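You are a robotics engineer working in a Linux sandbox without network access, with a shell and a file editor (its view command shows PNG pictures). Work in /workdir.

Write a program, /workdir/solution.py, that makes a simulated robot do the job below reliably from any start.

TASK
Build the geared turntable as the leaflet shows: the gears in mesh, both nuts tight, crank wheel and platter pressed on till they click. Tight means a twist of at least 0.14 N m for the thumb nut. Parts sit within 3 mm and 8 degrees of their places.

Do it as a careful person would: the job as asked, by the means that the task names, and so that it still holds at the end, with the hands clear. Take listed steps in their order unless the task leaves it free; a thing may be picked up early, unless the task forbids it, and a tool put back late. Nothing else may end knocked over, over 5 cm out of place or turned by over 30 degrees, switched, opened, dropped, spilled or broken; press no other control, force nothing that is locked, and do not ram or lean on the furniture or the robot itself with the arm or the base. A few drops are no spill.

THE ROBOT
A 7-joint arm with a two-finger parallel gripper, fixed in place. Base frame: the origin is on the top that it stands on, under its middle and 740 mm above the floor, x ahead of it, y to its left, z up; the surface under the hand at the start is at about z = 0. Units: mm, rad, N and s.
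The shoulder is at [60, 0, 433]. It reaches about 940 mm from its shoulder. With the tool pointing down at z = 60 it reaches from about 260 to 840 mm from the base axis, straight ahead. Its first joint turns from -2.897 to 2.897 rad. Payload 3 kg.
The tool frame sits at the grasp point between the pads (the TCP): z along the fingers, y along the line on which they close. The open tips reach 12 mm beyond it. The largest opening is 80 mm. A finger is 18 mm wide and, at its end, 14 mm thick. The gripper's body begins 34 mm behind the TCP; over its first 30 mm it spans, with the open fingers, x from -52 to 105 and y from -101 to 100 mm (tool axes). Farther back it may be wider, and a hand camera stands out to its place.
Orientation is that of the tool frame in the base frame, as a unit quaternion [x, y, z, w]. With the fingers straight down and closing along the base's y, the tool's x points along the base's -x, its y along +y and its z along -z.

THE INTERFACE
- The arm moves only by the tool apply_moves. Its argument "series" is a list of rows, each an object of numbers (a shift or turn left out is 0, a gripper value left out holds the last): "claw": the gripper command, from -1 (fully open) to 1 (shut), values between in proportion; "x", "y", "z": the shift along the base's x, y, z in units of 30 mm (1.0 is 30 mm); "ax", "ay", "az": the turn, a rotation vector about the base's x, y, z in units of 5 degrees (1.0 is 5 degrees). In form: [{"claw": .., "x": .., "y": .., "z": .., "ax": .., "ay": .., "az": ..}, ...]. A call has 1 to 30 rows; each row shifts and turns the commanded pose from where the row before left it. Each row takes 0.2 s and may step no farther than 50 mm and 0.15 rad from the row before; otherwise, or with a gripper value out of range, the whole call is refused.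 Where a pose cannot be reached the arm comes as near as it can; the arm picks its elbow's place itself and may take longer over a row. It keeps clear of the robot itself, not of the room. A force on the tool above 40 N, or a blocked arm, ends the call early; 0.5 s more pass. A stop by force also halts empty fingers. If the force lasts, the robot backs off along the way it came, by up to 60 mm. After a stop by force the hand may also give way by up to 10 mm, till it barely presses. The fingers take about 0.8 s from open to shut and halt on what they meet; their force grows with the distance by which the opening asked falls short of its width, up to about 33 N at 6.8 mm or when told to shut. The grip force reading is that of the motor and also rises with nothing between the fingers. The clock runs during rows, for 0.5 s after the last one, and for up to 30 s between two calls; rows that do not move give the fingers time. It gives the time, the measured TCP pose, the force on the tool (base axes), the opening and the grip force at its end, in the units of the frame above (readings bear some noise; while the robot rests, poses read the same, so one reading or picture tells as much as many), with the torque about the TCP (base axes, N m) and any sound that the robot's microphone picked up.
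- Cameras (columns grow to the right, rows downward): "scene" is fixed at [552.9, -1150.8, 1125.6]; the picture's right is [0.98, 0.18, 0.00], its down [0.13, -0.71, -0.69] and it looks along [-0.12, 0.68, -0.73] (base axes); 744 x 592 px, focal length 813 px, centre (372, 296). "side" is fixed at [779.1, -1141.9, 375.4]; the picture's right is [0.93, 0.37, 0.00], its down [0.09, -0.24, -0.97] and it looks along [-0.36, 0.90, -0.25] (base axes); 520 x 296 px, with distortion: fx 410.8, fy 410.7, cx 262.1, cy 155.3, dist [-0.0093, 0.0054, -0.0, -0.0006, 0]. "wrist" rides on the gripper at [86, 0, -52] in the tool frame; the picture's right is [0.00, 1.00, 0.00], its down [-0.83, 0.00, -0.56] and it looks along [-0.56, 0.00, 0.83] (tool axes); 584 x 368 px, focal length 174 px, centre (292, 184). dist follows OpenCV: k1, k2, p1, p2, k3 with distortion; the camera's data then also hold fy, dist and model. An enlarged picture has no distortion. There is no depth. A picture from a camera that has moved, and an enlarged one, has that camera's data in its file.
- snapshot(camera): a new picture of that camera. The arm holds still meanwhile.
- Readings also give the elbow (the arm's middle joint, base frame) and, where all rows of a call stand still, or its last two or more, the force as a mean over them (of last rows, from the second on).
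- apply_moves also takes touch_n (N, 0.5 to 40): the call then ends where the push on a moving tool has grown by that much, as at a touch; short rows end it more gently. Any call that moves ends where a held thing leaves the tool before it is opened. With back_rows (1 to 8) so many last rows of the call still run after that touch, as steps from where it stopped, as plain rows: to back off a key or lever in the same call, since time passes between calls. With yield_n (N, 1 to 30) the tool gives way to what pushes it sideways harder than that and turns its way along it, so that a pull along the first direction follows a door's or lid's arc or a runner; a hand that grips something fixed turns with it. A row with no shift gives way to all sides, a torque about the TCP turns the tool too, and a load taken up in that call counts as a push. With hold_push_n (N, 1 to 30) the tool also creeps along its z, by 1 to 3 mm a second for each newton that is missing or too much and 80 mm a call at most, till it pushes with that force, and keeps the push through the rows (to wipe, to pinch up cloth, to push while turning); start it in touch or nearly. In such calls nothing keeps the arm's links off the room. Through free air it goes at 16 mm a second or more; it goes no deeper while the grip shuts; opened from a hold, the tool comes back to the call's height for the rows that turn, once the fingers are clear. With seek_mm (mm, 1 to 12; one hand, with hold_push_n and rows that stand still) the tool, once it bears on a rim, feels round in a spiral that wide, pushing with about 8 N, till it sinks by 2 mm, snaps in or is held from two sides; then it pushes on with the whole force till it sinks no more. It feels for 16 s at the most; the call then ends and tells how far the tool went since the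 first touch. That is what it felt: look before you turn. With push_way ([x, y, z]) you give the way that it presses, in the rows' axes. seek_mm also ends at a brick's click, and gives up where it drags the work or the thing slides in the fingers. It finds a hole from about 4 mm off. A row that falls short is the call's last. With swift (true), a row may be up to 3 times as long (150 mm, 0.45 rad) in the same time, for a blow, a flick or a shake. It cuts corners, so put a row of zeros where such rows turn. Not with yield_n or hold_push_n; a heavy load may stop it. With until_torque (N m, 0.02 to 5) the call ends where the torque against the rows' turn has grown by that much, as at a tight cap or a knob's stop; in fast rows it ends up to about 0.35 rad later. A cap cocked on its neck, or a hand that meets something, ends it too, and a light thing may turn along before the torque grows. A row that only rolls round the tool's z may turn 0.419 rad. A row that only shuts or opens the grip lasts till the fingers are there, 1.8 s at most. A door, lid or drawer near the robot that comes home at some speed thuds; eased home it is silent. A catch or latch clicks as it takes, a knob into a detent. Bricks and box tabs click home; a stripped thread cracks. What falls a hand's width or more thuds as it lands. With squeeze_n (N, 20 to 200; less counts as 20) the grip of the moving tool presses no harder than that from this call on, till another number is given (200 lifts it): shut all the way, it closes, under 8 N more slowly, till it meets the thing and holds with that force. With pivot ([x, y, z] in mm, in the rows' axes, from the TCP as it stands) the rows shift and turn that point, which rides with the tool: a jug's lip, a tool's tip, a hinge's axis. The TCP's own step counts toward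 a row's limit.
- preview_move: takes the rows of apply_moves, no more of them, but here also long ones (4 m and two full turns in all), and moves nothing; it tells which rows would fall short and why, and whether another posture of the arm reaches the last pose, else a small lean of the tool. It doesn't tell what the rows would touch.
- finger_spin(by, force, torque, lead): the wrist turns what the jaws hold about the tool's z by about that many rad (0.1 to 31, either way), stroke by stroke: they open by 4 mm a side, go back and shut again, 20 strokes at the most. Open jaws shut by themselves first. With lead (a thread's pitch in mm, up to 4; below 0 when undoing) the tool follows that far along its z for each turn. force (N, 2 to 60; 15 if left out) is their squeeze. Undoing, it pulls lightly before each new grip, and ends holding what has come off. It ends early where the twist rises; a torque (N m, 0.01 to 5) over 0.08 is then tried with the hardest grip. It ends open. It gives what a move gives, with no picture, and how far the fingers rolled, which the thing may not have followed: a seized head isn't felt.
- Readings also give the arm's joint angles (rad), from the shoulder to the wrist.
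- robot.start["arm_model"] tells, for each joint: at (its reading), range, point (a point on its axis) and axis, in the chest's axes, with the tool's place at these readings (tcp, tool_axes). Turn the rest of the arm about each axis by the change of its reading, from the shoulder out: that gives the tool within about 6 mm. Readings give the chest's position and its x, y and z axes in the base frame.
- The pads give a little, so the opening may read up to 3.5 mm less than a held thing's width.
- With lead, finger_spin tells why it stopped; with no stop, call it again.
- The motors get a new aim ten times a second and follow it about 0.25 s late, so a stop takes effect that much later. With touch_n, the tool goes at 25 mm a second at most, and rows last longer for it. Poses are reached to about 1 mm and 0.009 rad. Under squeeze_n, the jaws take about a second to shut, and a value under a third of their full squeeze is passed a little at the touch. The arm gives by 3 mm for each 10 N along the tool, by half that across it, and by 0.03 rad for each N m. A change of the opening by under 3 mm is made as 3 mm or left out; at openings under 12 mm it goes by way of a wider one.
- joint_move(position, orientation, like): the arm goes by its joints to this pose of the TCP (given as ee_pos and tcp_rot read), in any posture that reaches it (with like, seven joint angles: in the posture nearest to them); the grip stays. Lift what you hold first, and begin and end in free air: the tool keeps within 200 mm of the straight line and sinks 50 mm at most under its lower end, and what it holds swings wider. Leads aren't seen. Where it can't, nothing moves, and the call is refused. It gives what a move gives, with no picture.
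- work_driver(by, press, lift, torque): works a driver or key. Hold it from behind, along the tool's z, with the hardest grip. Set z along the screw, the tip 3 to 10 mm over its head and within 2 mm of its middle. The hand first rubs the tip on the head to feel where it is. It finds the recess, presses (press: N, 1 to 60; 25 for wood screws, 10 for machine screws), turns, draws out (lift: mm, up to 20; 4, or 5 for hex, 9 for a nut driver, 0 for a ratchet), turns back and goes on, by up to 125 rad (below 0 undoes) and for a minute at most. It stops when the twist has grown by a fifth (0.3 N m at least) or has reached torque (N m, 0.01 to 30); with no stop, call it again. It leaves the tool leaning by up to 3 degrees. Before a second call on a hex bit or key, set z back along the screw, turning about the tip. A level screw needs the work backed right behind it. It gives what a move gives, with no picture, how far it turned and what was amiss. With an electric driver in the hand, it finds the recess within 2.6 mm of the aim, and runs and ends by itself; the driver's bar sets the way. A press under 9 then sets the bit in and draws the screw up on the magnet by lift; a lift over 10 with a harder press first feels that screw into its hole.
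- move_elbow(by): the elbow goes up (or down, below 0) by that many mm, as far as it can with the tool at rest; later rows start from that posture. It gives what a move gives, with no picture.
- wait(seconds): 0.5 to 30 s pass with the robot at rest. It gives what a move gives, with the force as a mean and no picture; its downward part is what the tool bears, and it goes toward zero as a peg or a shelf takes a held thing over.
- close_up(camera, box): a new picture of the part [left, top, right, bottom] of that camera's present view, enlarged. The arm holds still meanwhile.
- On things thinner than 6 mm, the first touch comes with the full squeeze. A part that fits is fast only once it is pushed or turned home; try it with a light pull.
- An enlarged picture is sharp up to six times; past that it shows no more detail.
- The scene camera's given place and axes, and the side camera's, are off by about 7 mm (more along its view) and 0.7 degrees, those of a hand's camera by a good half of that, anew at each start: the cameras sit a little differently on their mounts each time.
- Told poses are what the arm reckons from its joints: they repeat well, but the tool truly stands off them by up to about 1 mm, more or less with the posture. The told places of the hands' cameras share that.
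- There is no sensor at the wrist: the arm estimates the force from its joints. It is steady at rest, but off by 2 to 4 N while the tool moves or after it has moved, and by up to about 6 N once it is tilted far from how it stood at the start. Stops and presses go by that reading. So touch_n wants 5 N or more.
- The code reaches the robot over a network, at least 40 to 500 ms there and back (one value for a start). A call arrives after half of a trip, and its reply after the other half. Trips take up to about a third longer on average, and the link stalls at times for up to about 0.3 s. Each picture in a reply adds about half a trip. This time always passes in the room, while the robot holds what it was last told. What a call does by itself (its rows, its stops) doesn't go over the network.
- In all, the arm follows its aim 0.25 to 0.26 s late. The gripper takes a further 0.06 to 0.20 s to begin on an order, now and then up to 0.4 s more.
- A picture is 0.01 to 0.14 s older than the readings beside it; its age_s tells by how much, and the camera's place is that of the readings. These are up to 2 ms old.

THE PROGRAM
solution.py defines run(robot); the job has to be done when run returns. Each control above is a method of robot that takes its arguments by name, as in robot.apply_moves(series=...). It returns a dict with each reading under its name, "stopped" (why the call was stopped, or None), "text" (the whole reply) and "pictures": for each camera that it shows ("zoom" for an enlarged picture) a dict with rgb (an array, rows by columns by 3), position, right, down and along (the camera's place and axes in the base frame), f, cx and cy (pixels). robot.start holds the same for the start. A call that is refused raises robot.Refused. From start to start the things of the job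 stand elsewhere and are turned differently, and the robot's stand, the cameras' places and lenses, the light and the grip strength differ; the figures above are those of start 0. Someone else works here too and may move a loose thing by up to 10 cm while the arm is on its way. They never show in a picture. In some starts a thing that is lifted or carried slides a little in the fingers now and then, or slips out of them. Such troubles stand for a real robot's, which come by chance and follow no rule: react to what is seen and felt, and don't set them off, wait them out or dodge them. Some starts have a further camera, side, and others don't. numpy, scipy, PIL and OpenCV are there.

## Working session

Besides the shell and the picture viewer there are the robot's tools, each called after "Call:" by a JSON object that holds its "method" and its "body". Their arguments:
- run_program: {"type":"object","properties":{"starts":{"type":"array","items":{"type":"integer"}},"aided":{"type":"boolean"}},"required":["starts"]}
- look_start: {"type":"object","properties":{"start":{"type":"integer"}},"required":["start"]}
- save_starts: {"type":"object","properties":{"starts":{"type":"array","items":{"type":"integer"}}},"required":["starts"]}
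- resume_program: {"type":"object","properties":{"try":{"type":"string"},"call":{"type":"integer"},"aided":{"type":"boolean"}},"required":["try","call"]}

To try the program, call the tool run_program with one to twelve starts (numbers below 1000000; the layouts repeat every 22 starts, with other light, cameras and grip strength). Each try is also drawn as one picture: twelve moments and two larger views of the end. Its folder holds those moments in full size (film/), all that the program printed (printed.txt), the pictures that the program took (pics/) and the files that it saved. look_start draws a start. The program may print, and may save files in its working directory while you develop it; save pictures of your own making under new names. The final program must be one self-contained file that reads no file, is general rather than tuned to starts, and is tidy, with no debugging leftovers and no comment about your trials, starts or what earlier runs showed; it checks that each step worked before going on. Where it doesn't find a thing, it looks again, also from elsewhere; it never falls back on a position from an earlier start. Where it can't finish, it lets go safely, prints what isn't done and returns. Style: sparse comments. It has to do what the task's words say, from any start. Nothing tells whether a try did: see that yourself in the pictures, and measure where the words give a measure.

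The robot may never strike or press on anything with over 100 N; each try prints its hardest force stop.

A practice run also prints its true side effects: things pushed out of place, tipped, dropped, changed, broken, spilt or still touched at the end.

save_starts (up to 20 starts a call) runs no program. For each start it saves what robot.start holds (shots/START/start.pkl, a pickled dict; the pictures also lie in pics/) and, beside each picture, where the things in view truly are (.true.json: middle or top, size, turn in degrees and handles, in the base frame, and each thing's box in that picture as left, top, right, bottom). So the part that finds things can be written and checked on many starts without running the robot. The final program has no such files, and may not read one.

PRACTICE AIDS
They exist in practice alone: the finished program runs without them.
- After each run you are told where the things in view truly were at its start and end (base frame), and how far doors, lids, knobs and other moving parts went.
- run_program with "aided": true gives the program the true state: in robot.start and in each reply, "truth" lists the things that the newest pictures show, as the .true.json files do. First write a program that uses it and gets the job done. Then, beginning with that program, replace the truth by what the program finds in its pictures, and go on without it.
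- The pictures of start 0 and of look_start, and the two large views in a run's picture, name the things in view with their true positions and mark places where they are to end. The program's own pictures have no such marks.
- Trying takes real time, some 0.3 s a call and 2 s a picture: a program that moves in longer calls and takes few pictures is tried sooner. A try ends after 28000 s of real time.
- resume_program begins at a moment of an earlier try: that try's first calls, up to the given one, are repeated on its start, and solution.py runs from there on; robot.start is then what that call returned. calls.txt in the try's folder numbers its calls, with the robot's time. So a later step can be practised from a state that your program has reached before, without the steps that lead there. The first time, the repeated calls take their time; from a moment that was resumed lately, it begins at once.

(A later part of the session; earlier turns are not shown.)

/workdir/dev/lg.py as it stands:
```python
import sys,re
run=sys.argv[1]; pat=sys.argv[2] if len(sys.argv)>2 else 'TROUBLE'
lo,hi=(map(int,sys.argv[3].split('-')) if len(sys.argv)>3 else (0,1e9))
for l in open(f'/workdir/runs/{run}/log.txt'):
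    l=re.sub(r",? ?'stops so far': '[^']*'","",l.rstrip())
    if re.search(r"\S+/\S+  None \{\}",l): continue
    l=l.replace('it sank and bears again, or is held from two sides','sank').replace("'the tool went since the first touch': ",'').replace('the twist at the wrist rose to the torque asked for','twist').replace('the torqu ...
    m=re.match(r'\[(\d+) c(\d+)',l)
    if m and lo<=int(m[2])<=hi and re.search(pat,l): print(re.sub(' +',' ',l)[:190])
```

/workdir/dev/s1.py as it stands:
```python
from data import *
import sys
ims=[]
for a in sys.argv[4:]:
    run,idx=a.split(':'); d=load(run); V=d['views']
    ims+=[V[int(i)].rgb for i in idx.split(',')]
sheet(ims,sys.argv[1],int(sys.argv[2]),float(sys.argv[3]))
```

Call:
{"method": "run_program", "body": {"starts": [62,63,64,65,66,67,68,69,70,72,73,75], "aided": true}}

```text
start 62: the program ran to its end; ended at 1238 s after 1068 calls; force stops 1, the hardest at 44 N; side effects: none; picture: runs/043_start62/film.png
truly, at the start (base frame, mm): thrust bearing middle [737.0, 327.0, 4.0], turned -141.0 degrees; bridge pillar middle [662.0, 153.0, 18.0], turned 29.0 degrees; thrust bearing middle [479.0, 145.0, 4.0], turned -17.0 degrees; bridge pillar middle [804.0, 213.0, 18.0], turned 118.0 degrees; short spacer middle [725.0, 110.0, 8.0], turned -11.0 degrees; long spacer middle [828.0, 83.0, 13.0], turned 137.0 degrees; drive gear middle [611.0, 69.0, 24.0], turned 93.0 degrees; double gear middle [313.0, 169.0, 9.0], turned 124.0 degrees; double gear middle [442.0, 66.0, 9.0], turned 29.0 degrees; platter gear middle [134.0, 384.0, 15.0], turned 64.0 degrees; gear bridge middle [430.0, 332.0, 15.0], turned 1.0 degrees; thumb nut middle [552.0, 54.0, 6.0], turned -34.0 degrees; thumb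 nut middle [659.0, 88.0, 6.0], turned 126.0 degrees; crank wheel middle [278.0, 311.0, 20.0], turned -104.0 degrees; platter middle [661.0, 270.0, 10.0], turned 11.0 degrees; parts rest middle [430.0, 332.0, 6.0], turned 1.0 degrees
truly, at the end (base frame, mm): thrust bearing middle [481.0, 228.0, 14.0], turned -141.0 degrees; bridge pillar middle [405.0, 227.0, 27.0], turned 52.0 degrees; thrust bearing middle [444.0, 228.0, 13.0], turned 24.0 degrees; bridge pillar middle [592.0, 230.0, 27.0], turned 125.0 degrees; short spacer middle [517.0, 229.0, 18.0], turned 30.0 degrees; long spacer middle [554.0, 229.0, 22.0], turned 153.0 degrees; drive gear middle [444.0, 228.0, 40.0], turned 114.0 degrees; double gear middle [517.0, 229.0, 34.0], turned 123.0 degrees; double gear middle [480.0, 228.0, 26.0], turned 54.0 degrees; platter gear middle [554.0, 229.0, 49.0], turned 8.0 degrees; gear bridge middle [499.0, 229.0, 48.0], turned 1.0 degrees; thumb nut middle [592.0, 230.0, 62.0], turned 13.0 degrees; thumb nut middle [406.0, 227.0, 62.0], turned 146.0 degrees; crank wheel middle [444.0, 228.0, 74.0], turned 173.0 degrees; platter middle [553.0, 229.0, 63.0], turned 8.0 degrees; turntable base middle [499.0, 228.0, 32.0], turned 1.0 degrees
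15 built; troubles 0 t 1237.7 thru:104 shor:150 long:85 brid:153 thum:155

start 63: the program ran to its end; ended at 1166 s after 1065 calls; force stops 0; side effects: none; picture: runs/043_start63/film.png
truly, at the start (base frame, mm): thrust bearing middle [665.0, 350.0, 4.0], turned -137.0 degrees; bridge pillar middle [734.0, -23.0, 18.0], turned -106.0 degrees; thrust bearing middle [756.0, 218.0, 4.0], turned 138.0 degrees; bridge pillar middle [556.0, 132.0, 18.0], turned 180.0 degrees; short spacer middle [750.0, 293.0, 8.0], turned -135.0 degrees; long spacer middle [719.0, 154.0, 13.0], turned -15.0 degrees; drive gear middle [604.0, 79.0, 24.0], turned -130.0 degrees; double gear middle [250.0, 213.0, 9.0], turned -58.0 degrees; double gear middle [292.0, 107.0, 9.0], turned -72.0 degrees; platter gear middle [307.0, 327.0, 15.0], turned -168.0 degrees; gear bridge middle [511.0, 351.0, 15.0], turned 20.0 degrees; thumb nut middle [747.0, 100.0, 6.0], turned -32.0 degrees; thumb nut middle [714.0, 408.0, 6.0], turned 39.0 degrees; crank wheel middle [413.0, 138.0, 20.0], turned 111.0 degrees; platter middle [860.0, 225.0, 10.0], turned 34.0 degrees
truly, at the end (base frame, mm): thrust bearing middle [495.0, 230.0, 13.0], turned 180.0 degrees; bridge pillar middle [642.0, 230.0, 27.0], turned -76.0 degrees; thrust bearing middle [532.0, 230.0, 13.0], turned 157.0 degrees; bridge pillar middle [456.0, 230.0, 27.0], turned -135.0 degrees; short spacer middle [568.0, 230.0, 18.0], turned -135.0 degrees; long spacer middle [604.0, 230.0, 22.0], turned -10.0 degrees; drive gear middle [495.0, 230.0, 40.0], turned 173.0 degrees; double gear middle [532.0, 230.0, 25.0], turned -108.0 degrees; double gear middle [568.0, 230.0, 34.0], turned -71.0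 degrees; platter gear middle [604.0, 230.0, 49.0], turned 165.0 degrees; gear bridge middle [550.0, 230.0, 48.0], turned 0.0 degrees; thumb nut middle [457.0, 229.0, 62.0], turned -11.0 degrees; thumb nut middle [643.0, 230.0, 62.0], turned 68.0 degrees; crank wheel middle [495.0, 230.0, 74.0], turned 55.0 degrees; platter middle [604.0, 230.0, 63.0], turned -14.0 degrees; turntable base middle [550.0, 230.0, 32.0], turned 0.0 degrees
15 built; troubles 1 t 1165.9 thru:99 thru:102 shor:139 pill:82 thum:102

start 64: the program ran to its end; ended at 2204 s after 1554 calls; force stops 0; side effects: none; picture: runs/043_start64/film.png
truly, at the start (base frame, mm): thrust bearing middle [462.0, 16.0, 4.0], turned -113.0 degrees; bridge pillar middle [690.0, 115.0, 18.0], turned -100.0 degrees; thrust bearing middle [667.0, 276.0, 4.0], turned -173.0 degrees; bridge pillar middle [543.0, 150.0, 18.0], turned -149.0 degrees; short spacer middle [498.0, 118.0, 8.0], turned 122.0 degrees; long spacer middle [413.0, 51.0, 13.0], turned 12.0 degrees; drive gear middle [609.0, 142.0, 24.0], turned 174.0 degrees; double gear middle [263.0, 259.0, 9.0], turned 130.0 degrees; double gear middle [223.0, 119.0, 9.0], turned -156.0 degrees; platter gear middle [106.0, 321.0, 15.0], turned 48.0 degrees; gear bridge middle [491.0, 362.0, 15.0], turned 1.0 degrees; thumb nut middle [826.0, 222.0, 6.0], turned -158.0 degrees; thumb nut middle [800.0, 113.0, 6.0], turned 2.0 degrees; crank wheel middle [383.0, 122.0, 20.0], turned 45.0 degrees; platter middle [720.0, 24.0, 10.0], turned 2.0 degrees; turntable base middle [450.0, 230.0, 32.0], turned 0.0 degrees
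truly, at the end (base frame, mm): thrust bearing middle [395.0, 227.0, 13.0], turned -130.0 degrees; bridge pillar middle [543.0, 230.0, 27.0], turned -84.0 degrees; thrust bearing middle [432.0, 227.0, 14.0], turned -157.0 degrees; bridge pillar middle [357.0, 226.0, 27.0], turned -117.0 degrees; short spacer middle [468.0, 228.0, 18.0], turned 137.0 degrees; long spacer middle [505.0, 229.0, 22.0], turned -54.0 degrees; drive gear middle [395.0, 226.0, 40.0], turned -162.0 degrees; double gear middle [432.0, 227.0, 26.0], turned 119.0 degrees; double gear middle [468.0, 228.0, 34.0], turned -149.0 degrees; platter gear middle [505.0, 229.0, 49.0], turned -4.0 degrees; gear bridge middle [450.0, 228.0, 48.0], turned 1.0 degrees; thumb nut middle [357.0, 226.0, 62.0], turned -135.0 degrees; thumb nut middle [543.0, 229.0, 62.0], turned -18.0 degrees; crank wheel middle [395.0, 226.0, 74.0], turned 81.0 degrees; platter middle [505.0, 229.0, 63.0], turned -7.0 degrees; turntable base middle [450.0, 227.0, 32.0], turned 1.0 degrees
15 built; troubles 6 t 2204.1 thru:237 thru:283 long:325 brid:314 thum:141

start 65: the program ran to its end; ended at 1273 s after 1174 calls; force stops 0; side effects: none; picture: runs/043_start65/film.png
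truly, at the start (base frame, mm): thrust bearing middle [625.0, 392.0, 4.0], turned 178.0 degrees; bridge pillar middle [707.0, 78.0, 18.0], turned -72.0 degrees; thrust bearing middle [430.0, 77.0, 4.0], turned 27.0 degrees; bridge pillar middle [753.0, 86.0, 18.0], turned 132.0 degrees; short spacer middle [534.0, 131.0, 8.0], turned -165.0 degrees; long spacer middle [664.0, 224.0, 13.0], turned -127.0 degrees; drive gear middle [274.0, 260.0, 24.0], turned 109.0 degrees; double gear middle [352.0, 74.0, 9.0], turned -14.0 degrees; double gear middle [515.0, 35.0, 9.0], turned -159.0 degrees; platter gear middle [272.0, 328.0, 15.0], turned -179.0 degrees; gear bridge middle [459.0, 322.0, 15.0], turned 0.0 degrees; thumb nut middle [604.0, 225.0, 6.0], turned 67.0 degrees; thumb nut middle [796.0, 123.0, 6.0], turned -103.0 degrees; crank wheel middle [176.0, 168.0, 20.0], turned -39.0 degrees; platter middle [759.0, 300.0, 10.0], turned -124.0 degrees; leaflet middle [403.0, 530.0, 133.0], turned -1.0 degrees
truly, at the end (base frame, mm): thrust bearing middle [433.0, 228.0, 14.0], turned -157.0 degrees; bridge pillar middle [358.0, 228.0, 27.0], turned 50.0 degrees; thrust bearing middle [396.0, 228.0, 14.0], turned -23.0 degrees; bridge pillar middle [543.0, 230.0, 27.0], turned 149.0 degrees; short spacer middle [469.0, 229.0, 18.0], turned -174.0 degrees; long spacer middle [506.0, 229.0, 22.0], turned -118.0 degrees; drive gear middle [396.0, 228.0, 41.0], turned 95.0 degrees; double gear middle [469.0, 229.0, 34.0], turned -14.0 degrees; double gear middle [432.0, 229.0, 26.0], turned -129.0 degrees; platter gear middle [505.0, 229.0, 49.0], turned 154.0 degrees; gear bridge middle [451.0, 229.0, 48.0], turned 1.0 degrees; thumb nut middle [358.0, 228.0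, 62.0], turned -43.0 degrees; thumb nut middle [544.0, 230.0, 62.0], turned -93.0 degrees; crank wheel middle [168.0, 166.0, 22.0], turned -46.0 degrees; platter middle [759.0, 300.0, 10.0], turned -124.0 degrees; parts rest middle [459.0, 332.0, 6.0], turned 0.0 degrees
FAILED crank wheel ", line 1633, in line_up
    thing = self.target = self.find(kind)
                          ~~~~~~~~~^^^^^^
  File "solution.py", line 1612, in find
    raise Missing(f"no {kind.name} is to be seen")
<run_path>.Missing: no crank wheel is to be seen

13 built; troubles 3 t 1269.1 shor:142 pill:154 thum:82 thum:81

start 66: the program ran to its end; ended at 1106 s after 1005 calls; force stops 1, the hardest at 40 N; side effects: none; picture: runs/043_start66/film.png
truly, at the start (base frame, mm): thrust bearing middle [555.0, -379.0, 4.0], turned -173.0 degrees; bridge pillar middle [696.0, -320.0, 18.0], turned -110.0 degrees; thrust bearing middle [480.0, -413.0, 4.0], turned -3.0 degrees; bridge pillar middle [604.0, -370.0, 18.0], turned 149.0 degrees; short spacer middle [364.0, -84.0, 8.0], turned 49.0 degrees; long spacer middle [657.0, -406.0, 13.0], turned 14.0 degrees; drive gear middle [325.0, 25.0, 24.0], turned -24.0 degrees; double gear middle [299.0, -121.0, 9.0], turned -78.0 degrees; double gear middle [311.0, -362.0, 9.0], turned -77.0 degrees; platter gear middle [229.0, -285.0, 15.0], turned 164.0 degrees; gear bridge middle [597.0, -166.0, 15.0], turned -35.0 degrees; thumb nut middle [630.0, -314.0, 6.0], turned -46.0 degrees; thumb nut middle [697.0, -252.0, 6.0], turned -27.0 degrees; crank wheel middle [409.0, -38.0, 20.0], turned -36.0 degrees; platter middle [790.0, -392.0, 10.0], turned 174.0 degrees; turntable base middle [481.0, -226.0, 32.0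], turned -45.0 degrees
truly, at the end (base frame, mm): thrust bearing middle [468.0, -213.0, 14.0], turned -155.0 degrees; bridge pillar middle [546.0, -292.0, 27.0], turned -111.0 degrees; thrust bearing middle [442.0, -187.0, 13.0], turned 21.0 degrees; bridge pillar middle [415.0, -159.0, 27.0], turned 157.0 degrees; long spacer middle [520.0, -265.0, 22.0], turned 23.0 degrees; drive gear middle [442.0, -187.0, 40.0], turned -53.0 degrees; double gear middle [494.0, -239.0, 34.0], turned -78.0 degrees; double gear middle [468.0, -213.0, 26.0], turned -49.0 degrees; platter gear middle [519.0, -265.0, 49.0], turned -167.0 degrees; gear bridge middle [481.0, -226.0, 48.0], turned -45.0 degrees; thumb nut middle [415.0, -160.0, 62.0], turned -38.0 degrees; thumb nut middle [546.0, -292.0, 62.0], turned -61.0 degrees; crank wheel middle [442.0, -187.0, 74.0], turned -113.0 degrees; platter middle [519.0, -265.0, 63.0], turned -168.0 degrees; turntable base middle [481.0, -226.0, 32.0], turned -45.0 degrees; parts rest middle [594.0, -170.0, 6.0], turned -35.0 degrees
15 built; troubles 2 t 1106.4 thru:172 shor:74 plat:121 brid:68 thum:72

start 67: the program ran to its end; ended at 1484 s after 1186 calls; force stops 1, the hardest at 40 N; side effects: none; picture: runs/043_start67/film.png
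truly, at the start (base frame, mm): thrust bearing middle [560.0, -518.0, 4.0], turned -53.0 degrees; bridge pillar middle [654.0, -109.0, 18.0], turned -90.0 degrees; thrust bearing middle [822.0, -196.0, 4.0], turned -132.0 degrees; bridge pillar middle [784.0, -286.0, 18.0], turned -55.0 degrees; short spacer middle [444.0, -277.0, 8.0], turned -171.0 degrees; long spacer middle [547.0, 6.0, 13.0], turned 116.0 degrees; drive gear middle [335.0, -166.0, 24.0], turned -89.0 degrees; double gear middle [505.0, 45.0, 9.0], turned 34.0 degrees; double gear middle [490.0, -336.0, 9.0], turned -15.0 degrees; platter gear middle [242.0, 109.0, 15.0], turned -62.0 degrees; gear bridge middle [567.0, -114.0, 15.0], turned -49.0 degrees; thumb nut middle [728.0, -266.0, 6.0], turned 8.0 degrees; thumb nut middle [733.0, -149.0, 6.0], turned -179.0 degrees; crank wheel middle [314.0, -313.0, 20.0], turned -136.0 degrees; platter middle [755.0, -451.0, 10.0], turned -33.0 degrees; turntable base middle [516.0, -191.0, 32.0], turned -45.0 degrees
truly, at the end (base frame, mm): thrust bearing middle [477.0, -153.0, 13.0], turned -22.0 degrees; bridge pillar middle [449.0, -125.0, 27.0], turned -98.0 degrees; thrust bearing middle [503.0, -178.0, 14.0], turned -134.0 degrees; bridge pillar middle [582.0, -256.0, 27.0], turned -68.0 degrees; short spacer middle [529.0, -204.0, 18.0], turned -150.0 degrees; long spacer middle [554.0, -230.0, 22.0], turned -40.0 degrees; drive gear middle [477.0, -152.0, 40.0], turned -80.0 degrees; double gear middle [529.0, -203.0, 34.0], turned 18.0 degrees; double gear middle [503.0, -178.0, 26.0], turned 7.0 degrees; platter gear middle [555.0, -230.0, 49.0], turned -112.0 degrees; gear bridge middle [516.0, -191.0, 48.0], turned -45.0 degrees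; thumb nut middle [582.0, -256.0, 62.0], turned 2.0 degrees; thumb nut middle [450.0, -125.0, 62.0], turned 121.0 degrees; crank wheel middle [477.0, -152.0, 74.0], turned -140.0 degrees; platter middle [555.0, -229.0, 63.0], turned -54.0 degrees; turntable base middle [516.0, -191.0, 32.0], turned -45.0 degrees
15 built; troubles 1 t 1483.6 thru:147 long:226 brid:194 thum:76 plat:172

start 68: the program ran to its end; ended at 1618 s after 1175 calls; force stops 0; side effects: none; picture: runs/043_start68/film.png
truly, at the start (base frame, mm): thrust bearing middle [313.0, -81.0, 4.0], turned -108.0 degrees; bridge pillar middle [344.0, 0.0, 18.0], turned 110.0 degrees; thrust bearing middle [285.0, 50.0, 4.0], turned -83.0 degrees; bridge pillar middle [286.0, 146.0, 18.0], turned -153.0 degrees; short spacer middle [497.0, 315.0, 8.0], turned -12.0 degrees; long spacer middle [486.0, -74.0, 13.0], turned -139.0 degrees; drive gear middle [470.0, 358.0, 24.0], turned -82.0 degrees; double gear middle [662.0, 469.0, 9.0], turned -55.0 degrees; double gear middle [422.0, 291.0, 9.0], turned -47.0 degrees; platter gear middle [764.0, 286.0, 15.0], turned -3.0 degrees; gear bridge middle [653.0, 154.0, 15.0], turned -127.0 degrees; thumb nut middle [392.0, 3.0, 6.0], turned -45.0 degrees; thumb nut middle [400.0, 191.0, 6.0], turned 145.0 degrees; crank wheel middle [570.0, 386.0, 20.0], turned -77.0 degrees; platter middle [431.0, 58.0, 10.0], turned 2.0 degrees; parts rest middle [653.0, 154.0, 6.0], turned -127.0 degrees
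truly, at the end (base frame, mm): bridge pillar middle [618.0, 290.0, 27.0], turned 140.0 degrees; thrust bearing middle [590.0, 263.0, 13.0], turned -110.0 degrees; bridge pillar middle [485.0, 160.0, 27.0], turned -167.0 degrees; short spacer middle [538.0, 212.0, 18.0], turned -49.0 degrees; long spacer middle [512.0, 186.0, 22.0], turned -112.0 degrees; drive gear middle [591.0, 263.0, 40.0], turned -100.0 degrees; double gear middle [538.0, 212.0, 34.0], turned -86.0 degrees; double gear middle [564.0, 238.0, 25.0], turned -58.0 degrees; platter gear middle [512.0, 187.0, 49.0], turned -1.0 degrees; gear bridge middle [551.0, 225.0, 48.0], turned -136.0 degrees; thumb nut middle [485.0, 160.0, 62.0], turned -24.0 degrees; thumb nut middle [618.0, 290.0, 62.0], turned 152.0 degrees; crank wheel middle [591.0, 264.0, 74.0], turned -101.0 degrees; platter middle [512.0, 187.0, 63.0], turned -4.0 degrees; turntable base middle [551.0, 225.0, 32.0], turned -136.0 degrees; parts rest middle [653.0, 155.0, 6.0], turned -127.0 degrees
15 built; troubles 3 t 1617.4 thru:220 driv:107 doub:101 brid:98 plat:198

start 69: the program ran to its end; ended at 2060 s after 1391 calls; force stops 0; side effects: none; picture: runs/043_start69/film.png
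truly, at the start (base frame, mm): thrust bearing middle [467.0, -394.0, 4.0], turned 87.0 degrees; bridge pillar middle [718.0, -199.0, 18.0], turned -133.0 degrees; thrust bearing middle [515.0, -353.0, 4.0], turned -66.0 degrees; bridge pillar middle [426.0, -218.0, 18.0], turned 104.0 degrees; short spacer middle [782.0, -291.0, 8.0], turned -63.0 degrees; long spacer middle [735.0, -403.0, 13.0], turned 34.0 degrees; drive gear middle [259.0, -65.0, 24.0], turned -56.0 degrees; double gear middle [473.0, -23.0, 9.0], turned 55.0 degrees; double gear middle [253.0, 33.0, 9.0], turned 153.0 degrees; platter gear middle [368.0, -9.0, 15.0], turned 68.0 degrees; gear bridge middle [616.0, -118.0, 15.0], turned -39.0 degrees; thumb nut middle [398.0, -259.0, 6.0], turned 3.0 degrees; thumb nut middle [518.0, -414.0, 6.0], turned 27.0 degrees; crank wheel middle [340.0, -150.0, 20.0], turned -160.0 degrees; platter middle [808.0, -368.0, 10.0], turned -129.0 degrees; turntable base middle [516.0, -191.0, 32.0], turned -45.0 degrees
truly, at the end (base frame, mm): thrust bearing middle [476.0, -153.0, 13.0], turned 112.0 degrees; bridge pillar middle [580.0, -257.0, 27.0], turned -178.0 degrees; thrust bearing middle [502.0, -179.0, 13.0], turned -51.0 degrees; bridge pillar middle [448.0, -127.0, 27.0], turned -13.0 degrees; short spacer middle [527.0, -204.0, 18.0], turned -66.0 degrees; long spacer middle [554.0, -230.0, 22.0], turned 41.0 degrees; drive gear middle [475.0, -153.0, 40.0], turned -58.0 degrees; double gear middle [502.0, -179.0, 25.0], turned 76.0 degrees; double gear middle [527.0, -204.0, 34.0], turned 102.0 degrees; platter gear middle [554.0, -230.0, 49.0], turned 43.0 degrees; gear bridge middle [558.0, -160.0, 8.0], turned -44.0 degrees; thumb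 nut middle [398.0, -259.0, 6.0], turned 3.0 degrees; thumb nut middle [518.0, -414.0, 6.0], turned 27.0 degrees; crank wheel middle [340.0, -150.0, 20.0], turned -160.0 degrees; platter middle [808.0, -368.0, 10.0], turned -129.0 degrees; parts rest middle [613.0, -122.0, 6.0], turned -39.0 degrees
FAILED bridge on.py", line 1633, in line_up
    thing = self.target = self.find(kind)
                          ~~~~~~~~~^^^^^^
  File "solution.py", line 1612, in find
    raise Missing(f"no {kind.name} is to be seen")
<run_path>.Missing: no bridge is to be seen

10 built; troubles 2 t 2057.4 thru:118 shor:95 pill:247

start 70: the program ran to its end; ended at 2152 s after 1391 calls; force stops 0; side effects: none; picture: runs/043_start70/film.png
truly, at the start (base frame, mm): thrust bearing middle [731.0, -339.0, 4.0], turned -1.0 degrees; bridge pillar middle [573.0, -148.0, 18.0], turned -139.0 degrees; thrust bearing middle [631.0, -371.0, 4.0], turned 168.0 degrees; bridge pillar middle [507.0, -411.0, 18.0], turned -15.0 degrees; short spacer middle [476.0, -281.0, 8.0], turned 75.0 degrees; long spacer middle [462.0, -472.0, 13.0], turned -113.0 degrees; drive gear middle [405.0, -118.0, 24.0], turned 97.0 degrees; double gear middle [302.0, -243.0, 9.0], turned 115.0 degrees; double gear middle [472.0, -76.0, 9.0], turned 134.0 degrees; platter gear middle [444.0, 21.0, 15.0], turned -74.0 degrees; gear bridge middle [599.0, -93.0, 15.0], turned -41.0 degrees; thumb nut middle [662.0, -412.0, 6.0], turned -105.0 degrees; thumb nut middle [699.0, -286.0, 6.0], turned -105.0 degrees; crank wheel middle [256.0, 20.0, 20.0], turned 20.0 degrees; platter middle [543.0, -561.0, 10.0], turned 128.0 degrees
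truly, at the end (base frame, mm): thrust bearing middle [536.0, -215.0, 14.0], turned -3.0 degrees; bridge pillar middle [573.0, -148.0, 18.0], turned -139.0 degrees; thrust bearing middle [510.0, -190.0, 14.0], turned 174.0 degrees; bridge pillar middle [507.0, -411.0, 18.0], turned -15.0 degrees; short spacer middle [563.0, -240.0, 18.0], turned 117.0 degrees; long spacer middle [589.0, -266.0, 22.0], turned -91.0 degrees; drive gear middle [510.0, -190.0, 41.0], turned 90.0 degrees; double gear middle [536.0, -215.0, 26.0], turned 122.0 degrees; double gear middle [347.0, -194.0, 9.0], turned 171.0 degrees; platter gear middle [444.0, 21.0, 15.0], turned -74.0 degrees; gear bridge middle [599.0, -93.0, 15.0], turned -41.0 degrees; thumb nut middle [662.0, -412.0, 6.0], turned -105.0 degrees; thumb nut middle [699.0, -286.0, 6.0], turned -105.0 degrees; crank wheel middle [256.0, 20.0, 20.0], turned 20.0 degrees; platter middle [543.0, -561.0, 10.0], turned 128.0 degrees; turntable base middle [549.0, -228.0, 32.0], turned -44.0 degrees
FAILED double gear ", line 1633, in line_up
    thing = self.target = self.find(kind)
                          ~~~~~~~~~^^^^^^
  File "solution.py", line 1612, in find
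    raise Missing(f"no {kind.name} is to be seen")
<run_path>.Missing: no double gear is to be seen

6 built; troubles 4 t 2145.9 doub:552

start 72: the program ran to its end; ended at 923 s after 936 calls; force stops 0; side effects: none; picture: runs/043_start72/film.png
truly, at the start (base frame, mm): thrust bearing middle [617.0, 3.0, 4.0], turned 117.0 degrees; bridge pillar middle [558.0, 6.0, 18.0], turned -156.0 degrees; thrust bearing middle [643.0, 138.0, 4.0], turned -21.0 degrees; bridge pillar middle [813.0, 349.0, 18.0], turned -176.0 degrees; short spacer middle [646.0, 69.0, 8.0], turned 88.0 degrees; long spacer middle [516.0, 165.0, 13.0], turned 168.0 degrees; drive gear middle [254.0, 102.0, 24.0], turned 152.0 degrees; double gear middle [326.0, 96.0, 9.0], turned -9.0 degrees; double gear middle [329.0, 201.0, 9.0], turned 72.0 degrees; platter gear middle [352.0, 284.0, 15.0], turned -70.0 degrees; gear bridge middle [518.0, 347.0, 15.0], turned -14.0 degrees; thumb nut middle [677.0, 338.0, 6.0], turned -4.0 degrees; thumb nut middle [802.0, 120.0, 6.0], turned 144.0 degrees; crank wheel middle [227.0, 355.0, 20.0], turned 47.0 degrees; platter middle [750.0, 312.0, 10.0], turned -26.0 degrees
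truly, at the end (base frame, mm): thrust bearing middle [495.0, 228.0, 13.0], turned 156.0 degrees; bridge pillar middle [457.0, 228.0, 27.0], turned -68.0 degrees; thrust bearing middle [532.0, 228.0, 13.0], turned 1.0 degrees; bridge pillar middle [809.0, 379.0, 7.0], turned 168.0 degrees; short spacer middle [568.0, 229.0, 18.0], turned 104.0 degrees; long spacer middle [604.0, 229.0, 22.0], turned 78.0 degrees; drive gear middle [495.0, 228.0, 40.0], turned 103.0 degrees; double gear middle [568.0, 229.0, 34.0], turned -2.0 degrees; double gear middle [531.0, 228.0, 25.0], turned 61.0 degrees; platter gear middle [605.0, 229.0, 49.0], turned -93.0 degrees; gear bridge middle [518.0, 347.0, 15.0], turned -14.0 degrees; thumb nut middle [677.0, 338.0, 6.0], turned -4.0 degrees; thumb nut middle [802.0, 120.0, 6.0], turned 144.0 degrees; crank wheel middle [227.0, 355.0, 20.0], turned 47.0 degrees; platter middle [750.0, 312.0, 10.0], turned -26.0 degrees; turntable base middle [549.0, 229.0, 32.0], turned 0.0 degrees
FAILED pillar on.py", line 1633, in line_up
    thing = self.target = self.find(kind)
                          ~~~~~~~~~^^^^^^
  File "solution.py", line 1612, in find
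    raise Missing(f"no {kind.name} is to be seen")
<run_path>.Missing: no pillar is to be seen

9 built; troubles 8 t 921.6 thru:104 pill:77

start 73: the program ran to its end; ended at 1220 s after 1091 calls; force stops 0; side effects: none; picture: runs/043_start73/film.png
truly, at the start (base frame, mm): thrust bearing middle [163.0, 358.0, 4.0], turned -133.0 degrees; bridge pillar middle [106.0, 500.0, 18.0], turned 66.0 degrees; thrust bearing middle [351.0, 229.0, 4.0], turned 79.0 degrees; bridge pillar middle [261.0, 475.0, 18.0], turned -6.0 degrees; short spacer middle [330.0, 648.0, 8.0], turned 11.0 degrees; long spacer middle [108.0, 359.0, 13.0], turned -79.0 degrees; drive gear middle [583.0, 453.0, 24.0], turned 109.0 degrees; double gear middle [542.0, 520.0, 9.0], turned 133.0 degrees; double gear middle [620.0, 567.0, 9.0], turned -79.0 degrees; platter gear middle [429.0, 625.0, 15.0], turned -25.0 degrees; gear bridge middle [455.0, 369.0, 15.0], turned -153.0 degrees; thumb nut middle [21.0, 262.0, 6.0], turned 114.0 degrees; thumb nut middle [216.0, 493.0, 6.0], turned -80.0 degrees; crank wheel middle [334.0, 727.0, 20.0], turned 131.0 degrees; platter middle [279.0, 124.0, 10.0], turned 90.0 degrees; leaflet middle [620.0, 277.0, 133.0], turned -138.0 degrees
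truly, at the end (base frame, mm): thrust bearing middle [378.0, 476.0, 13.0], turned -156.0 degrees; bridge pillar middle [404.0, 503.0, 27.0], turned 35.0 degrees; thrust bearing middle [351.0, 451.0, 14.0], turned 111.0 degrees; bridge pillar middle [273.0, 371.0, 27.0], turned -59.0 degrees; short spacer middle [326.0, 424.0, 18.0], turned 5.0 degrees; long spacer middle [300.0, 399.0, 22.0], turned -104.0 degrees; drive gear middle [377.0, 476.0, 40.0], turned -160.0 degrees; double gear middle [351.0, 450.0, 26.0], turned 156.0 degrees; double gear middle [326.0, 424.0, 34.0], turned -87.0 degrees; platter gear middle [300.0, 399.0, 49.0], turned -15.0 degrees; gear bridge middle [339.0, 437.0, 48.0], turned -135.0 degrees; thumb nut middle [273.0, 372.0, 62.0], turned -114.0 degrees; thumb nut middle [404.0, 503.0, 62.0], turned -102.0 degrees; crank wheel middle [377.0, 476.0, 74.0], turned 81.0 degrees; platter middle [300.0, 399.0, 63.0], turned 99.0 degrees; turntable base middle [339.0, 437.0, 32.0], turned -135.0 degrees
15 built; troubles 1 t 1220.4 shor:76 driv:168 doub:133 plat:130 thum:78

start 75: the program ran to its end; ended at 1438 s after 1174 calls; force stops 0; side effects: none; picture: runs/043_start75/film.png
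truly, at the start (base frame, mm): thrust bearing middle [284.0, 242.0, 4.0], turned 8.0 degrees; bridge pillar middle [198.0, 178.0, 18.0], turned -99.0 degrees; thrust bearing middle [402.0, 139.0, 4.0], turned -89.0 degrees; bridge pillar middle [639.0, 249.0, 18.0], turned -175.0 degrees; short spacer middle [260.0, 75.0, 8.0], turned -173.0 degrees; long spacer middle [251.0, 113.0, 13.0], turned 26.0 degrees; drive gear middle [673.0, 94.0, 24.0], turned 121.0 degrees; double gear middle [746.0, 166.0, 9.0], turned 10.0 degrees; double gear middle [611.0, 385.0, 9.0], turned 159.0 degrees; platter gear middle [804.0, 290.0, 15.0], turned 159.0 degrees; gear bridge middle [498.0, 56.0, 15.0], turned 179.0 degrees; thumb nut middle [333.0, 185.0, 6.0], turned 11.0 degrees; thumb nut middle [244.0, 389.0, 6.0], turned 54.0 degrees; crank wheel middle [856.0, 10.0, 20.0], turned 97.0 degrees; platter middle [403.0, 337.0, 10.0], turned -12.0 degrees; turntable base middle [550.0, 170.0, 32.0], turned 180.0 degrees
truly, at the end (base frame, mm): thrust bearing middle [568.0, 170.0, 13.0], turned -23.0 degrees; bridge pillar middle [456.0, 170.0, 27.0], turned 142.0 degrees; thrust bearing middle [605.0, 169.0, 14.0], turned -89.0 degrees; bridge pillar middle [643.0, 168.0, 27.0], turned 158.0 degrees; short spacer middle [531.0, 170.0, 18.0], turned -145.0 degrees; long spacer middle [495.0, 170.0, 22.0], turned -15.0 degrees; drive gear middle [605.0, 169.0, 41.0], turned 145.0 degrees; double gear middle [531.0, 169.0, 34.0], turned -2.0 degrees; double gear middle [567.0, 169.0, 25.0], turned 144.0 degrees; platter gear middle [495.0, 170.0, 49.0], turned 145.0 degrees; gear bridge middle [549.0, 169.0, 48.0], turned 180.0 degrees; thumb nut middle [456.0, 170.0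, 62.0], turned 6.0 degrees; thumb nut middle [642.0, 169.0, 62.0], turned 9.0 degrees; crank wheel middle [605.0, 169.0, 74.0], turned 23.0 degrees; platter middle [495.0, 170.0, 63.0], turned -38.0 degrees; turntable base middle [549.0, 169.0, 32.0], turned 180.0 degrees
15 built; troubles 0 t 1438.0 driv:224 pill:157 brid:79 thum:98 cran:126
```

```bash
cd /workdir; for s in 65 72; do echo "=== $s"; python3 dev/lg.py 043_start$s 'DROP|EXAM|grasp|PUSHED|TROUBLE|touch|TRUE|ASIDE|LINEUP|limit' | tail -22 | cut -c1-165; done
```

```text
=== 65
[909 c759 v241] LINEUP thumb nut [603.1 224.7 -0.5] t[0. 0.] y0.0 m0.88 lean0 plainTrue Terr[-0.9 -0.3 -1. ] y67 t0
[925 c771 v244] DROPPED thumb nut carry at [438. 239. 92.] base[-12. 11.]
[925 c771 v244] TROUBLE injected @apply_moves<call<follow<line<move<travel<thread_on<build
[935 c787 v252] TRUE [([358.0, 228.0, 27.0], 180), ([561.0, 289.0, 6.0], 0), ([796.0, 123.0, 6.0], 0)] count2 [0.82, 0.8]
[946 c798 v256] LINEUP thumb nut [560.2 289. -0.5] t[0. 0.] y0.0 m0.87 lean0 plainTrue Terr[-0.8 -0. -1. ] y-14 t0
[975 c819 v261] line/lower row 4: touch p[358.3 227.4 69.3] F[-1. 0. 2.] w18.7
[992 c837 v266] LINEUP thumb nut [795.6 122.6 -0.5] t[0. 0.] y0.0 m0.91 lean0 plainTrue Terr[-0.4 -0.4 -1. ] y-103 t0
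[1007 c848 v269] DROPPED thumb nut carry at [593. 217. 93.] base[142. -12.]
[1007 c848 v269] TROUBLE injected @apply_moves<call<follow<line<move<travel<thread_on<build
[1018 c863 v276] TRUE [([358.0, 228.0, 27.0], 180), ([358.0, 228.0, 62.0], 0), ([646.0, 202.0, 6.0], 0)] count1 [0.83]
[1027 c874 v280] LINEUP thumb nut [645.6 201.7 -0.5] t[0. 0.] y0.0 m0.89 lean0 plainTrue Terr[-0.4 -0.3 -1. ] y-93 t0
[1056 c895 v285] line/lower row 6: touch p[543.1 229.5 69.6] F[-1. 0. 1.] w19.1
[1068 c907 v288] grasp [178. 169. 24.] z[-0.46 -0.2 -0.87] open61
[1077 c914 v291] LINEUP crank wheel [175.1 167.9 -0.3] t[0. 0.] y-40.5 m0.69 lean30 plainFalse Terr[-0.9 -0.1 -0.8] y-39 t0
[1090 c922 v293] DROPPED crank wheel lift at [204. 181. 72.] base[-247. -44.]
[1090 c922 v293] TROUBLE injected @apply_moves<call<follow<pick<fetch<build
[1101 c942 v305] TRUE [([358.0, 228.0, 27.0], 180), ([168.0, 166.0, 22.0], 40)] count0 []
[1119 c953 v310] EXAMINE crank wheel at [168. 167. 10.] -> None
[1142 c972 v319] EXAMINE crank wheel at [178. 181. 10.] -> None
[1198 c1062 v393] TROUBLE no crank wheel is to be seen @find<line_up<pick<fetch<build
[1204 c1073 v402] TRUE [([358.0, 228.0, 27.0], 180), ([168.0, 166.0, 22.0], 40)] count0 []
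[1269 c1174 v483] TROUBLE no crank wheel is to be seen @find<line_up<pick<fetch<build
=== 72
[621 c593 v201] TRUE [([508.0, 151.0, 18.0], 0), ([813.0, 349.0, 18.0], 0)] count2 [0.65, 0.78]
[630 c605 v206] LINEUP pillar [508.2 149.9 -0.7] t[0. 0.] y0.0 m0.88 lean0 plainTrue Terr[ 0.2 -1.1 -1.2] y-136 t0
[650 c620 v211] line/lower row 8: touch p[458.3 228.4 92.4] F[0. 0. 2.] w13.4
[667 c633 v214] grasp [811. 345. 32.] z[ 0.42 0. -0.91] open27
[673 c639 v216] LINEUP pillar [815.1 348.9 -0.6] t[0. 0.] y0.0 m0.85 lean25 plainFalse Terr[ 2.1 -0.1 -1.1] y-176 t0
[690 c652 v218] DROPPED pillar lift at [788. 349. 82.] base[239. 120.]
[690 c652 v218] TROUBLE injected @apply_moves<call<follow<pick<fetch<build
[708 c673 v228] TRUE [([457.0, 228.0, 27.0], 0), ([809.0, 379.0, 7.0], 90)] count0 []
[708 c684 v231] TROUBLE there is no clear way @travel<examine<fallen_in_view<rescue<recover<build
[708 c692 v231] TROUBLE there is no clear way @travel<examine<fallen_in_view<rescue<recover<build
[708 c700 v231] TROUBLE there is no clear way @travel<examine<fallen_in_view<rescue<recover<build
[708 c708 v231] TROUBLE there is no clear way @travel<examine<fallen_in_view<rescue<recover<build
[708 c716 v231] TROUBLE there is no clear way @travel<examine<fallen_in_view<rescue<recover<build
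[708 c716 v231] EXAMINE pillar at [805. 375. 10.] -> None
[728 c725 v234] EXAMINE pillar at [502. 244. 10.] -> None
[757 c746 v245] EXAMINE pillar at [641. 254. 10.] -> None
[788 c773 v262] EXAMINE pillar at [543. 260. 10.] -> None
[826 c831 v308] TROUBLE no pillar is to be seen @find<line_up<pick<fetch<build
[831 c837 v312] TRUE [([457.0, 228.0, 27.0], 0), ([809.0, 379.0, 7.0], 90)] count0 []
[883 c908 v361] EXAMINE pillar at [580. 252. 10.] -> None
[904 c917 v364] EXAMINE pillar at [247. 369. 10.] -> None
[922 c936 v379] TROUBLE no pillar is to be seen @find<line_up<pick<fetch<build
```

```bash
cd /workdir && for s in 69; do echo "=== $s"; python3 dev/lg.py 043_start$s 'DROP|EXAM|grasp|PUSHED|TROUBLE|touch|TRUE|ASIDE|LINEUP|limit' | grep -A40 "DROPPED bridge" | cut -c1-150 | head -24; done;  echo == 70; python3 dev/lg.py 043_start70 'DROP|EXAM|grasp|PUSHED|TROUBLE|TRUE|ASIDE|LINEUP|limit' | grep -A80 "DROPPED double" | cut -c1-150 | head -60
```

```text
=== 69
[1115 c822 v237] DROPPED bridge carry at [ 515. -193. 91.] base[ 1. -1.]
[1115 c822 v237] TROUBLE injected @apply_moves<call<follow<line<move<travel<thread_on<build
[1126 c833 v240] TRUE [([558.0, -160.0, 8.0], 22)] count0 []
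[1142 c844 v245] EXAMINE bridge at [ 551. -154. 10.] -> [ 557.7 -160.9 8.3] ax[0.26 0.26 0.93] m0.79 Terr[-0.3 -0.9 0.3] y-44 t22
[1142 c845 v245] grasp [471. -76. 26.] z[-0.18 -0.18 -0.97] open0
[1178 c855 v245] PUSHED [ 103. -101. 0.] to [ 660. -262. 9.]
[1182 c862 v250] TRUE [([558.0, -160.0, 8.0], 22)] count0 []
[1199 c873 v255] EXAMINE bridge at [ 588. -191. 10.] -> [ 557.9 -160.6 8.4] ax[-0.26 -0.27 -0.93] m0.80 Terr[-0.1 -0.6 0.4] y-44 t22
[1199 c874 v255] grasp [471. -75. 26.] z[-0.18 -0.18 -0.97] open0
[1235 c885 v255] PUSHED [ 103. -101. 0.] to [ 661. -261. 8.]
[1239 c891 v259] TRUE [([558.0, -160.0, 8.0], 22)] count0 []
[1256 c902 v264] EXAMINE bridge at [ 588. -190. 10.] -> [ 557.7 -160.7 8. ] ax[0.26 0.26 0.93] m0.82 Terr[-0.3 -0.7 0. ] y-44 t22
[1256 c903 v264] grasp [471. -76. 26.] z[-0.18 -0.18 -0.97] open0
[1291 c913 v264] PUSHED [ 103. -101. 0.] to [ 660. -261. 8.]
[1295 c919 v268] TRUE [([558.0, -160.0, 8.0], 22)] count0 []
[1311 c930 v273] EXAMINE bridge at [ 588. -190. 10.] -> [ 557.7 -160.7 7.5] ax[0.25 0.26 0.93] m0.81 Terr[-0.3 -0.7 -0.5] y-44 t22
[1311 c931 v273] grasp [471. -76. 26.] z[-0.18 -0.18 -0.97] open0
[1348 c942 v273] PUSHED [ 103. -101. 0.] to [ 661. -262. 8.]
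[1352 c949 v278] TRUE [([558.0, -160.0, 8.0], 22)] count0 []
[1370 c960 v283] EXAMINE bridge at [ 542. -146. 10.] -> [ 557.9 -160.7 7.8] ax[0.26 0.26 0.93] m0.79 Terr[-0.1 -0.7 -0.2] y-44 t22
[1370 c961 v283] grasp [471. -75. 26.] z[-0.18 -0.18 -0.97] open0
[1407 c972 v283] PUSHED [ 103. -101. 0.] to [ 661. -262. 8.]
[1411 c979 v288] TRUE [([558.0, -160.0, 8.0], 22)] count0 []
[1429 c990 v293] EXAMINE bridge at [ 542. -146. 10.] -> [ 557.8 -160.8 7.8] ax[0.25 0.26 0.93] m0.80 Terr[-0.2 -0.8 -0.2] y-44 t22
== 70
[459 c338 v109] DROPPED double gear carry at [ 529. -192. 98.] base[-40. 13.]
[459 c338 v109] TROUBLE injected @apply_moves<call<follow<line<move<travel<thread_on<build
[470 c349 v112] TRUE [([302.0, -243.0, 9.0], 0), ([504.0, -130.0, 18.0], 0)] count2 [0.82, 0.58]
[488 c361 v118] EXAMINE double gear at [ 505. -131. 10.] -> [ 504.2 -130.7 9.5] ax[-0.07 -0.01 -1. ] m0.95 Terr[ 0.2 -0.7 -8.5] y129 t0
[488 c362 v118] grasp [ 504. -129. 21.] z[ 0.09 -0.56 -0.82] open66
[516 c372 v118] grasp [ 422. -304. 34.] z[ 0.2 0.88 -0.42] open66
[537 c384 v118] ASIDE [ 423. -302. 32.]
[549 c399 v128] TRUE [([302.0, -243.0, 9.0], 0), ([413.0, -332.0, 9.0], 180)] count1 [0.82]
[570 c410 v133] EXAMINE double gear at [ 414. -334. 10.] -> [ 413.2 -333.4 9.2] ax[-0.02 0.03 -1. ] m0.94 Terr[ 0.2 -1.4 0.2] y-128 t180
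[570 c411 v133] grasp [ 410. -325. 18.] z[ 0.21 -0.5 -0.84] open66
[599 c423 v133] grasp [ 410. -317. 35.] z[-0.35 0.83 -0.42] open66
[616 c432 v133] ASIDE [ 409. -316. 26.]
[620 c441 v139] TRUE [([302.0, -243.0, 9.0], 0), ([396.0, -268.0, 9.0], 180)] count1 [0.82]
[639 c452 v144] EXAMINE double gear at [ 397. -268. 10.] -> [ 396. -268.6 9.6] ax[-0.05 0.06 -1. ] m0.95 Terr[ 0. -0.6 0.6] y-140 t180
[639 c453 v144] grasp [ 390. -262. 18.] z[ 0.32 -0.39 -0.86] open66
[665 c464 v144] grasp [ 409. -288. 36.] z[-0.56 0.72 -0.42] open66
[684 c473 v144] ASIDE [ 409. -288. 27.]
[688 c482 v150] TRUE [] count1 [0.82]
[707 c493 v155] EXAMINE double gear at [ 376. -244. 10.] -> [ 376. -245.3 9.6] ax[-0.05 0.06 -1. ] m0.95
[707 c494 v155] grasp [ 378. -248. 26.] z[ 0.36 -0.45 -0.82] open66
[733 c504 v155] grasp [ 413. -294. 28.] z[-0.5 0.71 -0.5 ] open66
[751 c513 v155] ASIDE [ 409. -288. 31.]
[764 c524 v161] TRUE [([302.0, -243.0, 9.0], 0), ([378.0, -242.0, 9.0], 180)] count1 [0.82]
[784 c535 v166] EXAMINE double gear at [ 379. -242. 10.] -> [ 378.9 -242.7 9.2] ax[-0.03 0.03 -1. ] m0.94 Terr[ 0.9 -0.7 0.2] y-149 t180
[784 c536 v166] grasp [ 373. -236. 18.] z[ 0.34 -0.42 -0.84] open66
[813 c548 v166] grasp [ 409. -289. 36.] z[-0.52 0.74 -0.42] open66
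[832 c557 v166] ASIDE [ 409. -288. 27.]
[837 c564 v170] TRUE [] count1 [0.81]
[855 c575 v175] EXAMINE double gear at [ 384. -243. 10.] -> [ 383.4 -242.9 10.1] ax[-0.08 0.06 -1. ] m0.95
[855 c576 v175] grasp [ 381. -240. 21.] z[ 0.35 -0.44 -0.82] open66
[880 c586 v175] grasp [ 411. -291. 34.] z[-0.54 0.73 -0.42] open66
[897 c595 v175] ASIDE [ 409. -288. 29.]
[901 c605 v182] TRUE [] count1 [0.81]
[916 c617 v187] LINEUP double gear [ 302.3 -244.4 1. ] t[0. 0.] y25.0 m0.85 lean0 plainTrue
[1010 c679 v209] EXAMINE double gear at [ 367. -248. 10.] -> [ 369.1 -247.6 9.2] ax[-0.04 0.04 -1. ] m0.95
[1010 c680 v209] grasp [ 365. -240. 18.] z[ 0.22 -0.49 -0.85] open66
[1032 c687 v209] TROUBLE the double gear is not in the fingers @grip<take_up<rescue<find<line_up<pick<fetch<build
[1054 c702 v213] TRUE [] count0 []
[1072 c713 v218] EXAMINE double gear at [ 379. -323. 10.] -> [ 377.6 -321.9 9.4] ax[-0.05 0.03 -1. ] m0.94
[1072 c714 v218] grasp [ 370. -318. 18.] z[ 0.46 -0.25 -0.85] open66
[1101 c726 v218] grasp [ 340. -304. 36.] z[-0.8 0.43 -0.42] open66
[1118 c735 v218] ASIDE [ 339. -304. 26.]
[1132 c744 v222] TRUE [([536.0, -215.0, 26.0], 0), ([290.0, -281.0, 9.0], 180)] count0 []
[1150 c755 v227] EXAMINE double gear at [ 291. -282. 10.] -> [ 290.1 -281.9 9. ] ax[-0.02 0.02 -1. ] m0.94 Terr[ 0.1 -0.9 -0. ] y-122 t180
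[1150 c756 v227] grasp [ 291. -273. 18.] z[-0.07 -0.55 -0.83] open66
[1174 c766 v227] grasp [ 338. -278. 35.] z[ 0.08 0.9 -0.42] open66
[1190 c775 v227] ASIDE [ 338. -276. 26.]
[1202 c784 v231] TRUE [([536.0, -215.0, 26.0], 0), ([338.0, -224.0, 9.0], 180)] count0 []
[1220 c795 v236] EXAMINE double gear at [ 340. -224. 10.] -> [ 338.8 -224.7 9.2] ax[-0.03 0.03 -1. ] m0.94 Terr[ 0.8 -0.7 0.2] y-104 t180
[1220 c796 v236] grasp [ 337. -216. 19.] z[ 0.08 -0.54 -0.84] open66
[1237 c803 v236] TROUBLE the arm does not get to its aim @settle<close_in<rescue<recover<build
[1260 c818 v240] TRUE [([536.0, -215.0, 26.0], 0), ([338.0, -224.0, 9.0], 180)] count0 []
[1278 c829 v245] EXAMINE double gear at [ 340. -225. 10.] -> [ 338.4 -224.7 9.5] ax[-0.06 0.04 -1. ] m0.94 Terr[ 0.4 -0.7 0.5] y-104 t180
[1278 c830 v245] grasp [ 335. -217. 19.] z[ 0.18 -0.49 -0.85] open66
[1306 c841 v245] grasp [ 367. -249. 35.] z[-0.3 0.85 -0.42] open66
[1323 c850 v245] ASIDE [ 366. -247. 26.]
[1337 c859 v249] TRUE [([536.0, -215.0, 26.0], 0), ([345.0, -195.0, 9.0], 180)] count0 []
[1355 c870 v254] EXAMINE double gear at [ 346. -194. 10.] -> [ 345.6 -195.8 9.2] ax[-0.04 0.03 -1. ] m0.94 Terr[ 0.6 -0.8 0.2] y-103 t180
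[1355 c871 v254] grasp [ 343. -188. 19.] z[ 0.16 -0.52 -0.84] open66
[1383 c883 v254] grasp [ 366. -249. 35.] z[-0.16 0.89 -0.42] open66
```

```bash
cd /workdir/dev && python3 s1.py /tmp/a.png 3 0.6 043_start65:308,309,310,317,318,319 && cat t22.py && cat cases.py | head -30
```

```text
from data import *
import time
def room_of(d,v):
    r=Room(); r.base=v.base; r.built=v.built; r.leaflet=d['leaflet'] and Pose(*d['leaflet']); r.level=v.base.pose.p[2]
    r.loose=[Thing(K[n],Pose(p,R)) for n,p,R in v.e['loose']]
    for t in r.loose:
        if t.kind is BRIDGE: r.rest=rest_under(t)
    return r
if __name__=='__main__':
  for run,kind,lo,hi in (('030_start4',LONG_SPACER,95,177),('030_start7',DOUBLE_GEAR,156,346)):
    d=load(run); V=d['views']
    for i in range(lo,hi):
        if V.es[i]['tag']!='scan': continue
        v=V[i]; r=room_of(d,v); t=time.time(); s=strays(v,r,kind)
        print(run,i,v.tag,v.tool.p.round(),[p.round() for p in s],f'{time.time()-t:.1f}s',len(r.loose))
    print([ (e['name'],e['centre'],e['tilt'],e['yaw']) for e in V[hi-1].truth or [] if kind.name in e['name']])
from t22 import *
import re,os
def cases(runs):
    out=[]
    for run in runs:
        last=None
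        for l in open(f'/workdir/runs/{run}/log.txt'):
            m=re.match(r'\[\d+ c\d+ v(\d+)\] EXAMINE (.*?) at \[(.*?)\] -> (.*)',l)
            if m: out.append((run,int(m[1]),m[2],np.array(m[3].split(),float),m[4]))
    return out
if __name__=='__main__':
    runs=sorted(os.path.basename(r) for r in glob.glob('/workdir/runs/03[567]*')+glob.glob('/workdir/runs/040*'))
    T=[]
    for run in runs:
        cs=cases([run])
        if not cs: continue
        d=load(run); V=d['views']; seen=[]
        for _,v,name,p,txt in cs:
            idx=[i for i in range(v-3,v) if V.es[i]['tag']=='examine']
            tr=[e for i in idx for e in (V.es[i]['truth'] or []) if name in e['name'] and norm((np.array(e['centre'])-p)[:2])<(40 if name!='bridge' else 90)]
            key=(name,tuple((p/15).round()))
            if key in seen or len(idx)<2: continue
            seen.append(key)
            T.append(dict(run=run,name=name,place=p,es=[V.es[i] for i in idx],mount=V.mount and (V.mount.p,V.mount.R),table=V.table,leaflet=d['leaflet'],truth=tr[0] if tr else None,txt=txt))
    pickle.dump(T,open('/workdir/dev/cases.pkl','wb'))
    print(len(T),sum(t['truth'] is not None for t in T))
    for k,t in enumerate(T):
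        if t['truth']: print(k,t['run'],t['name'],t['truth']['centre'],t['truth']['tilt'],re.search(r'm-?\d\.\d+',t['txt'])[0] if 'None' not in t['txt'] else '',end=' | ')
    print(); print(T[0]['truth'])
```

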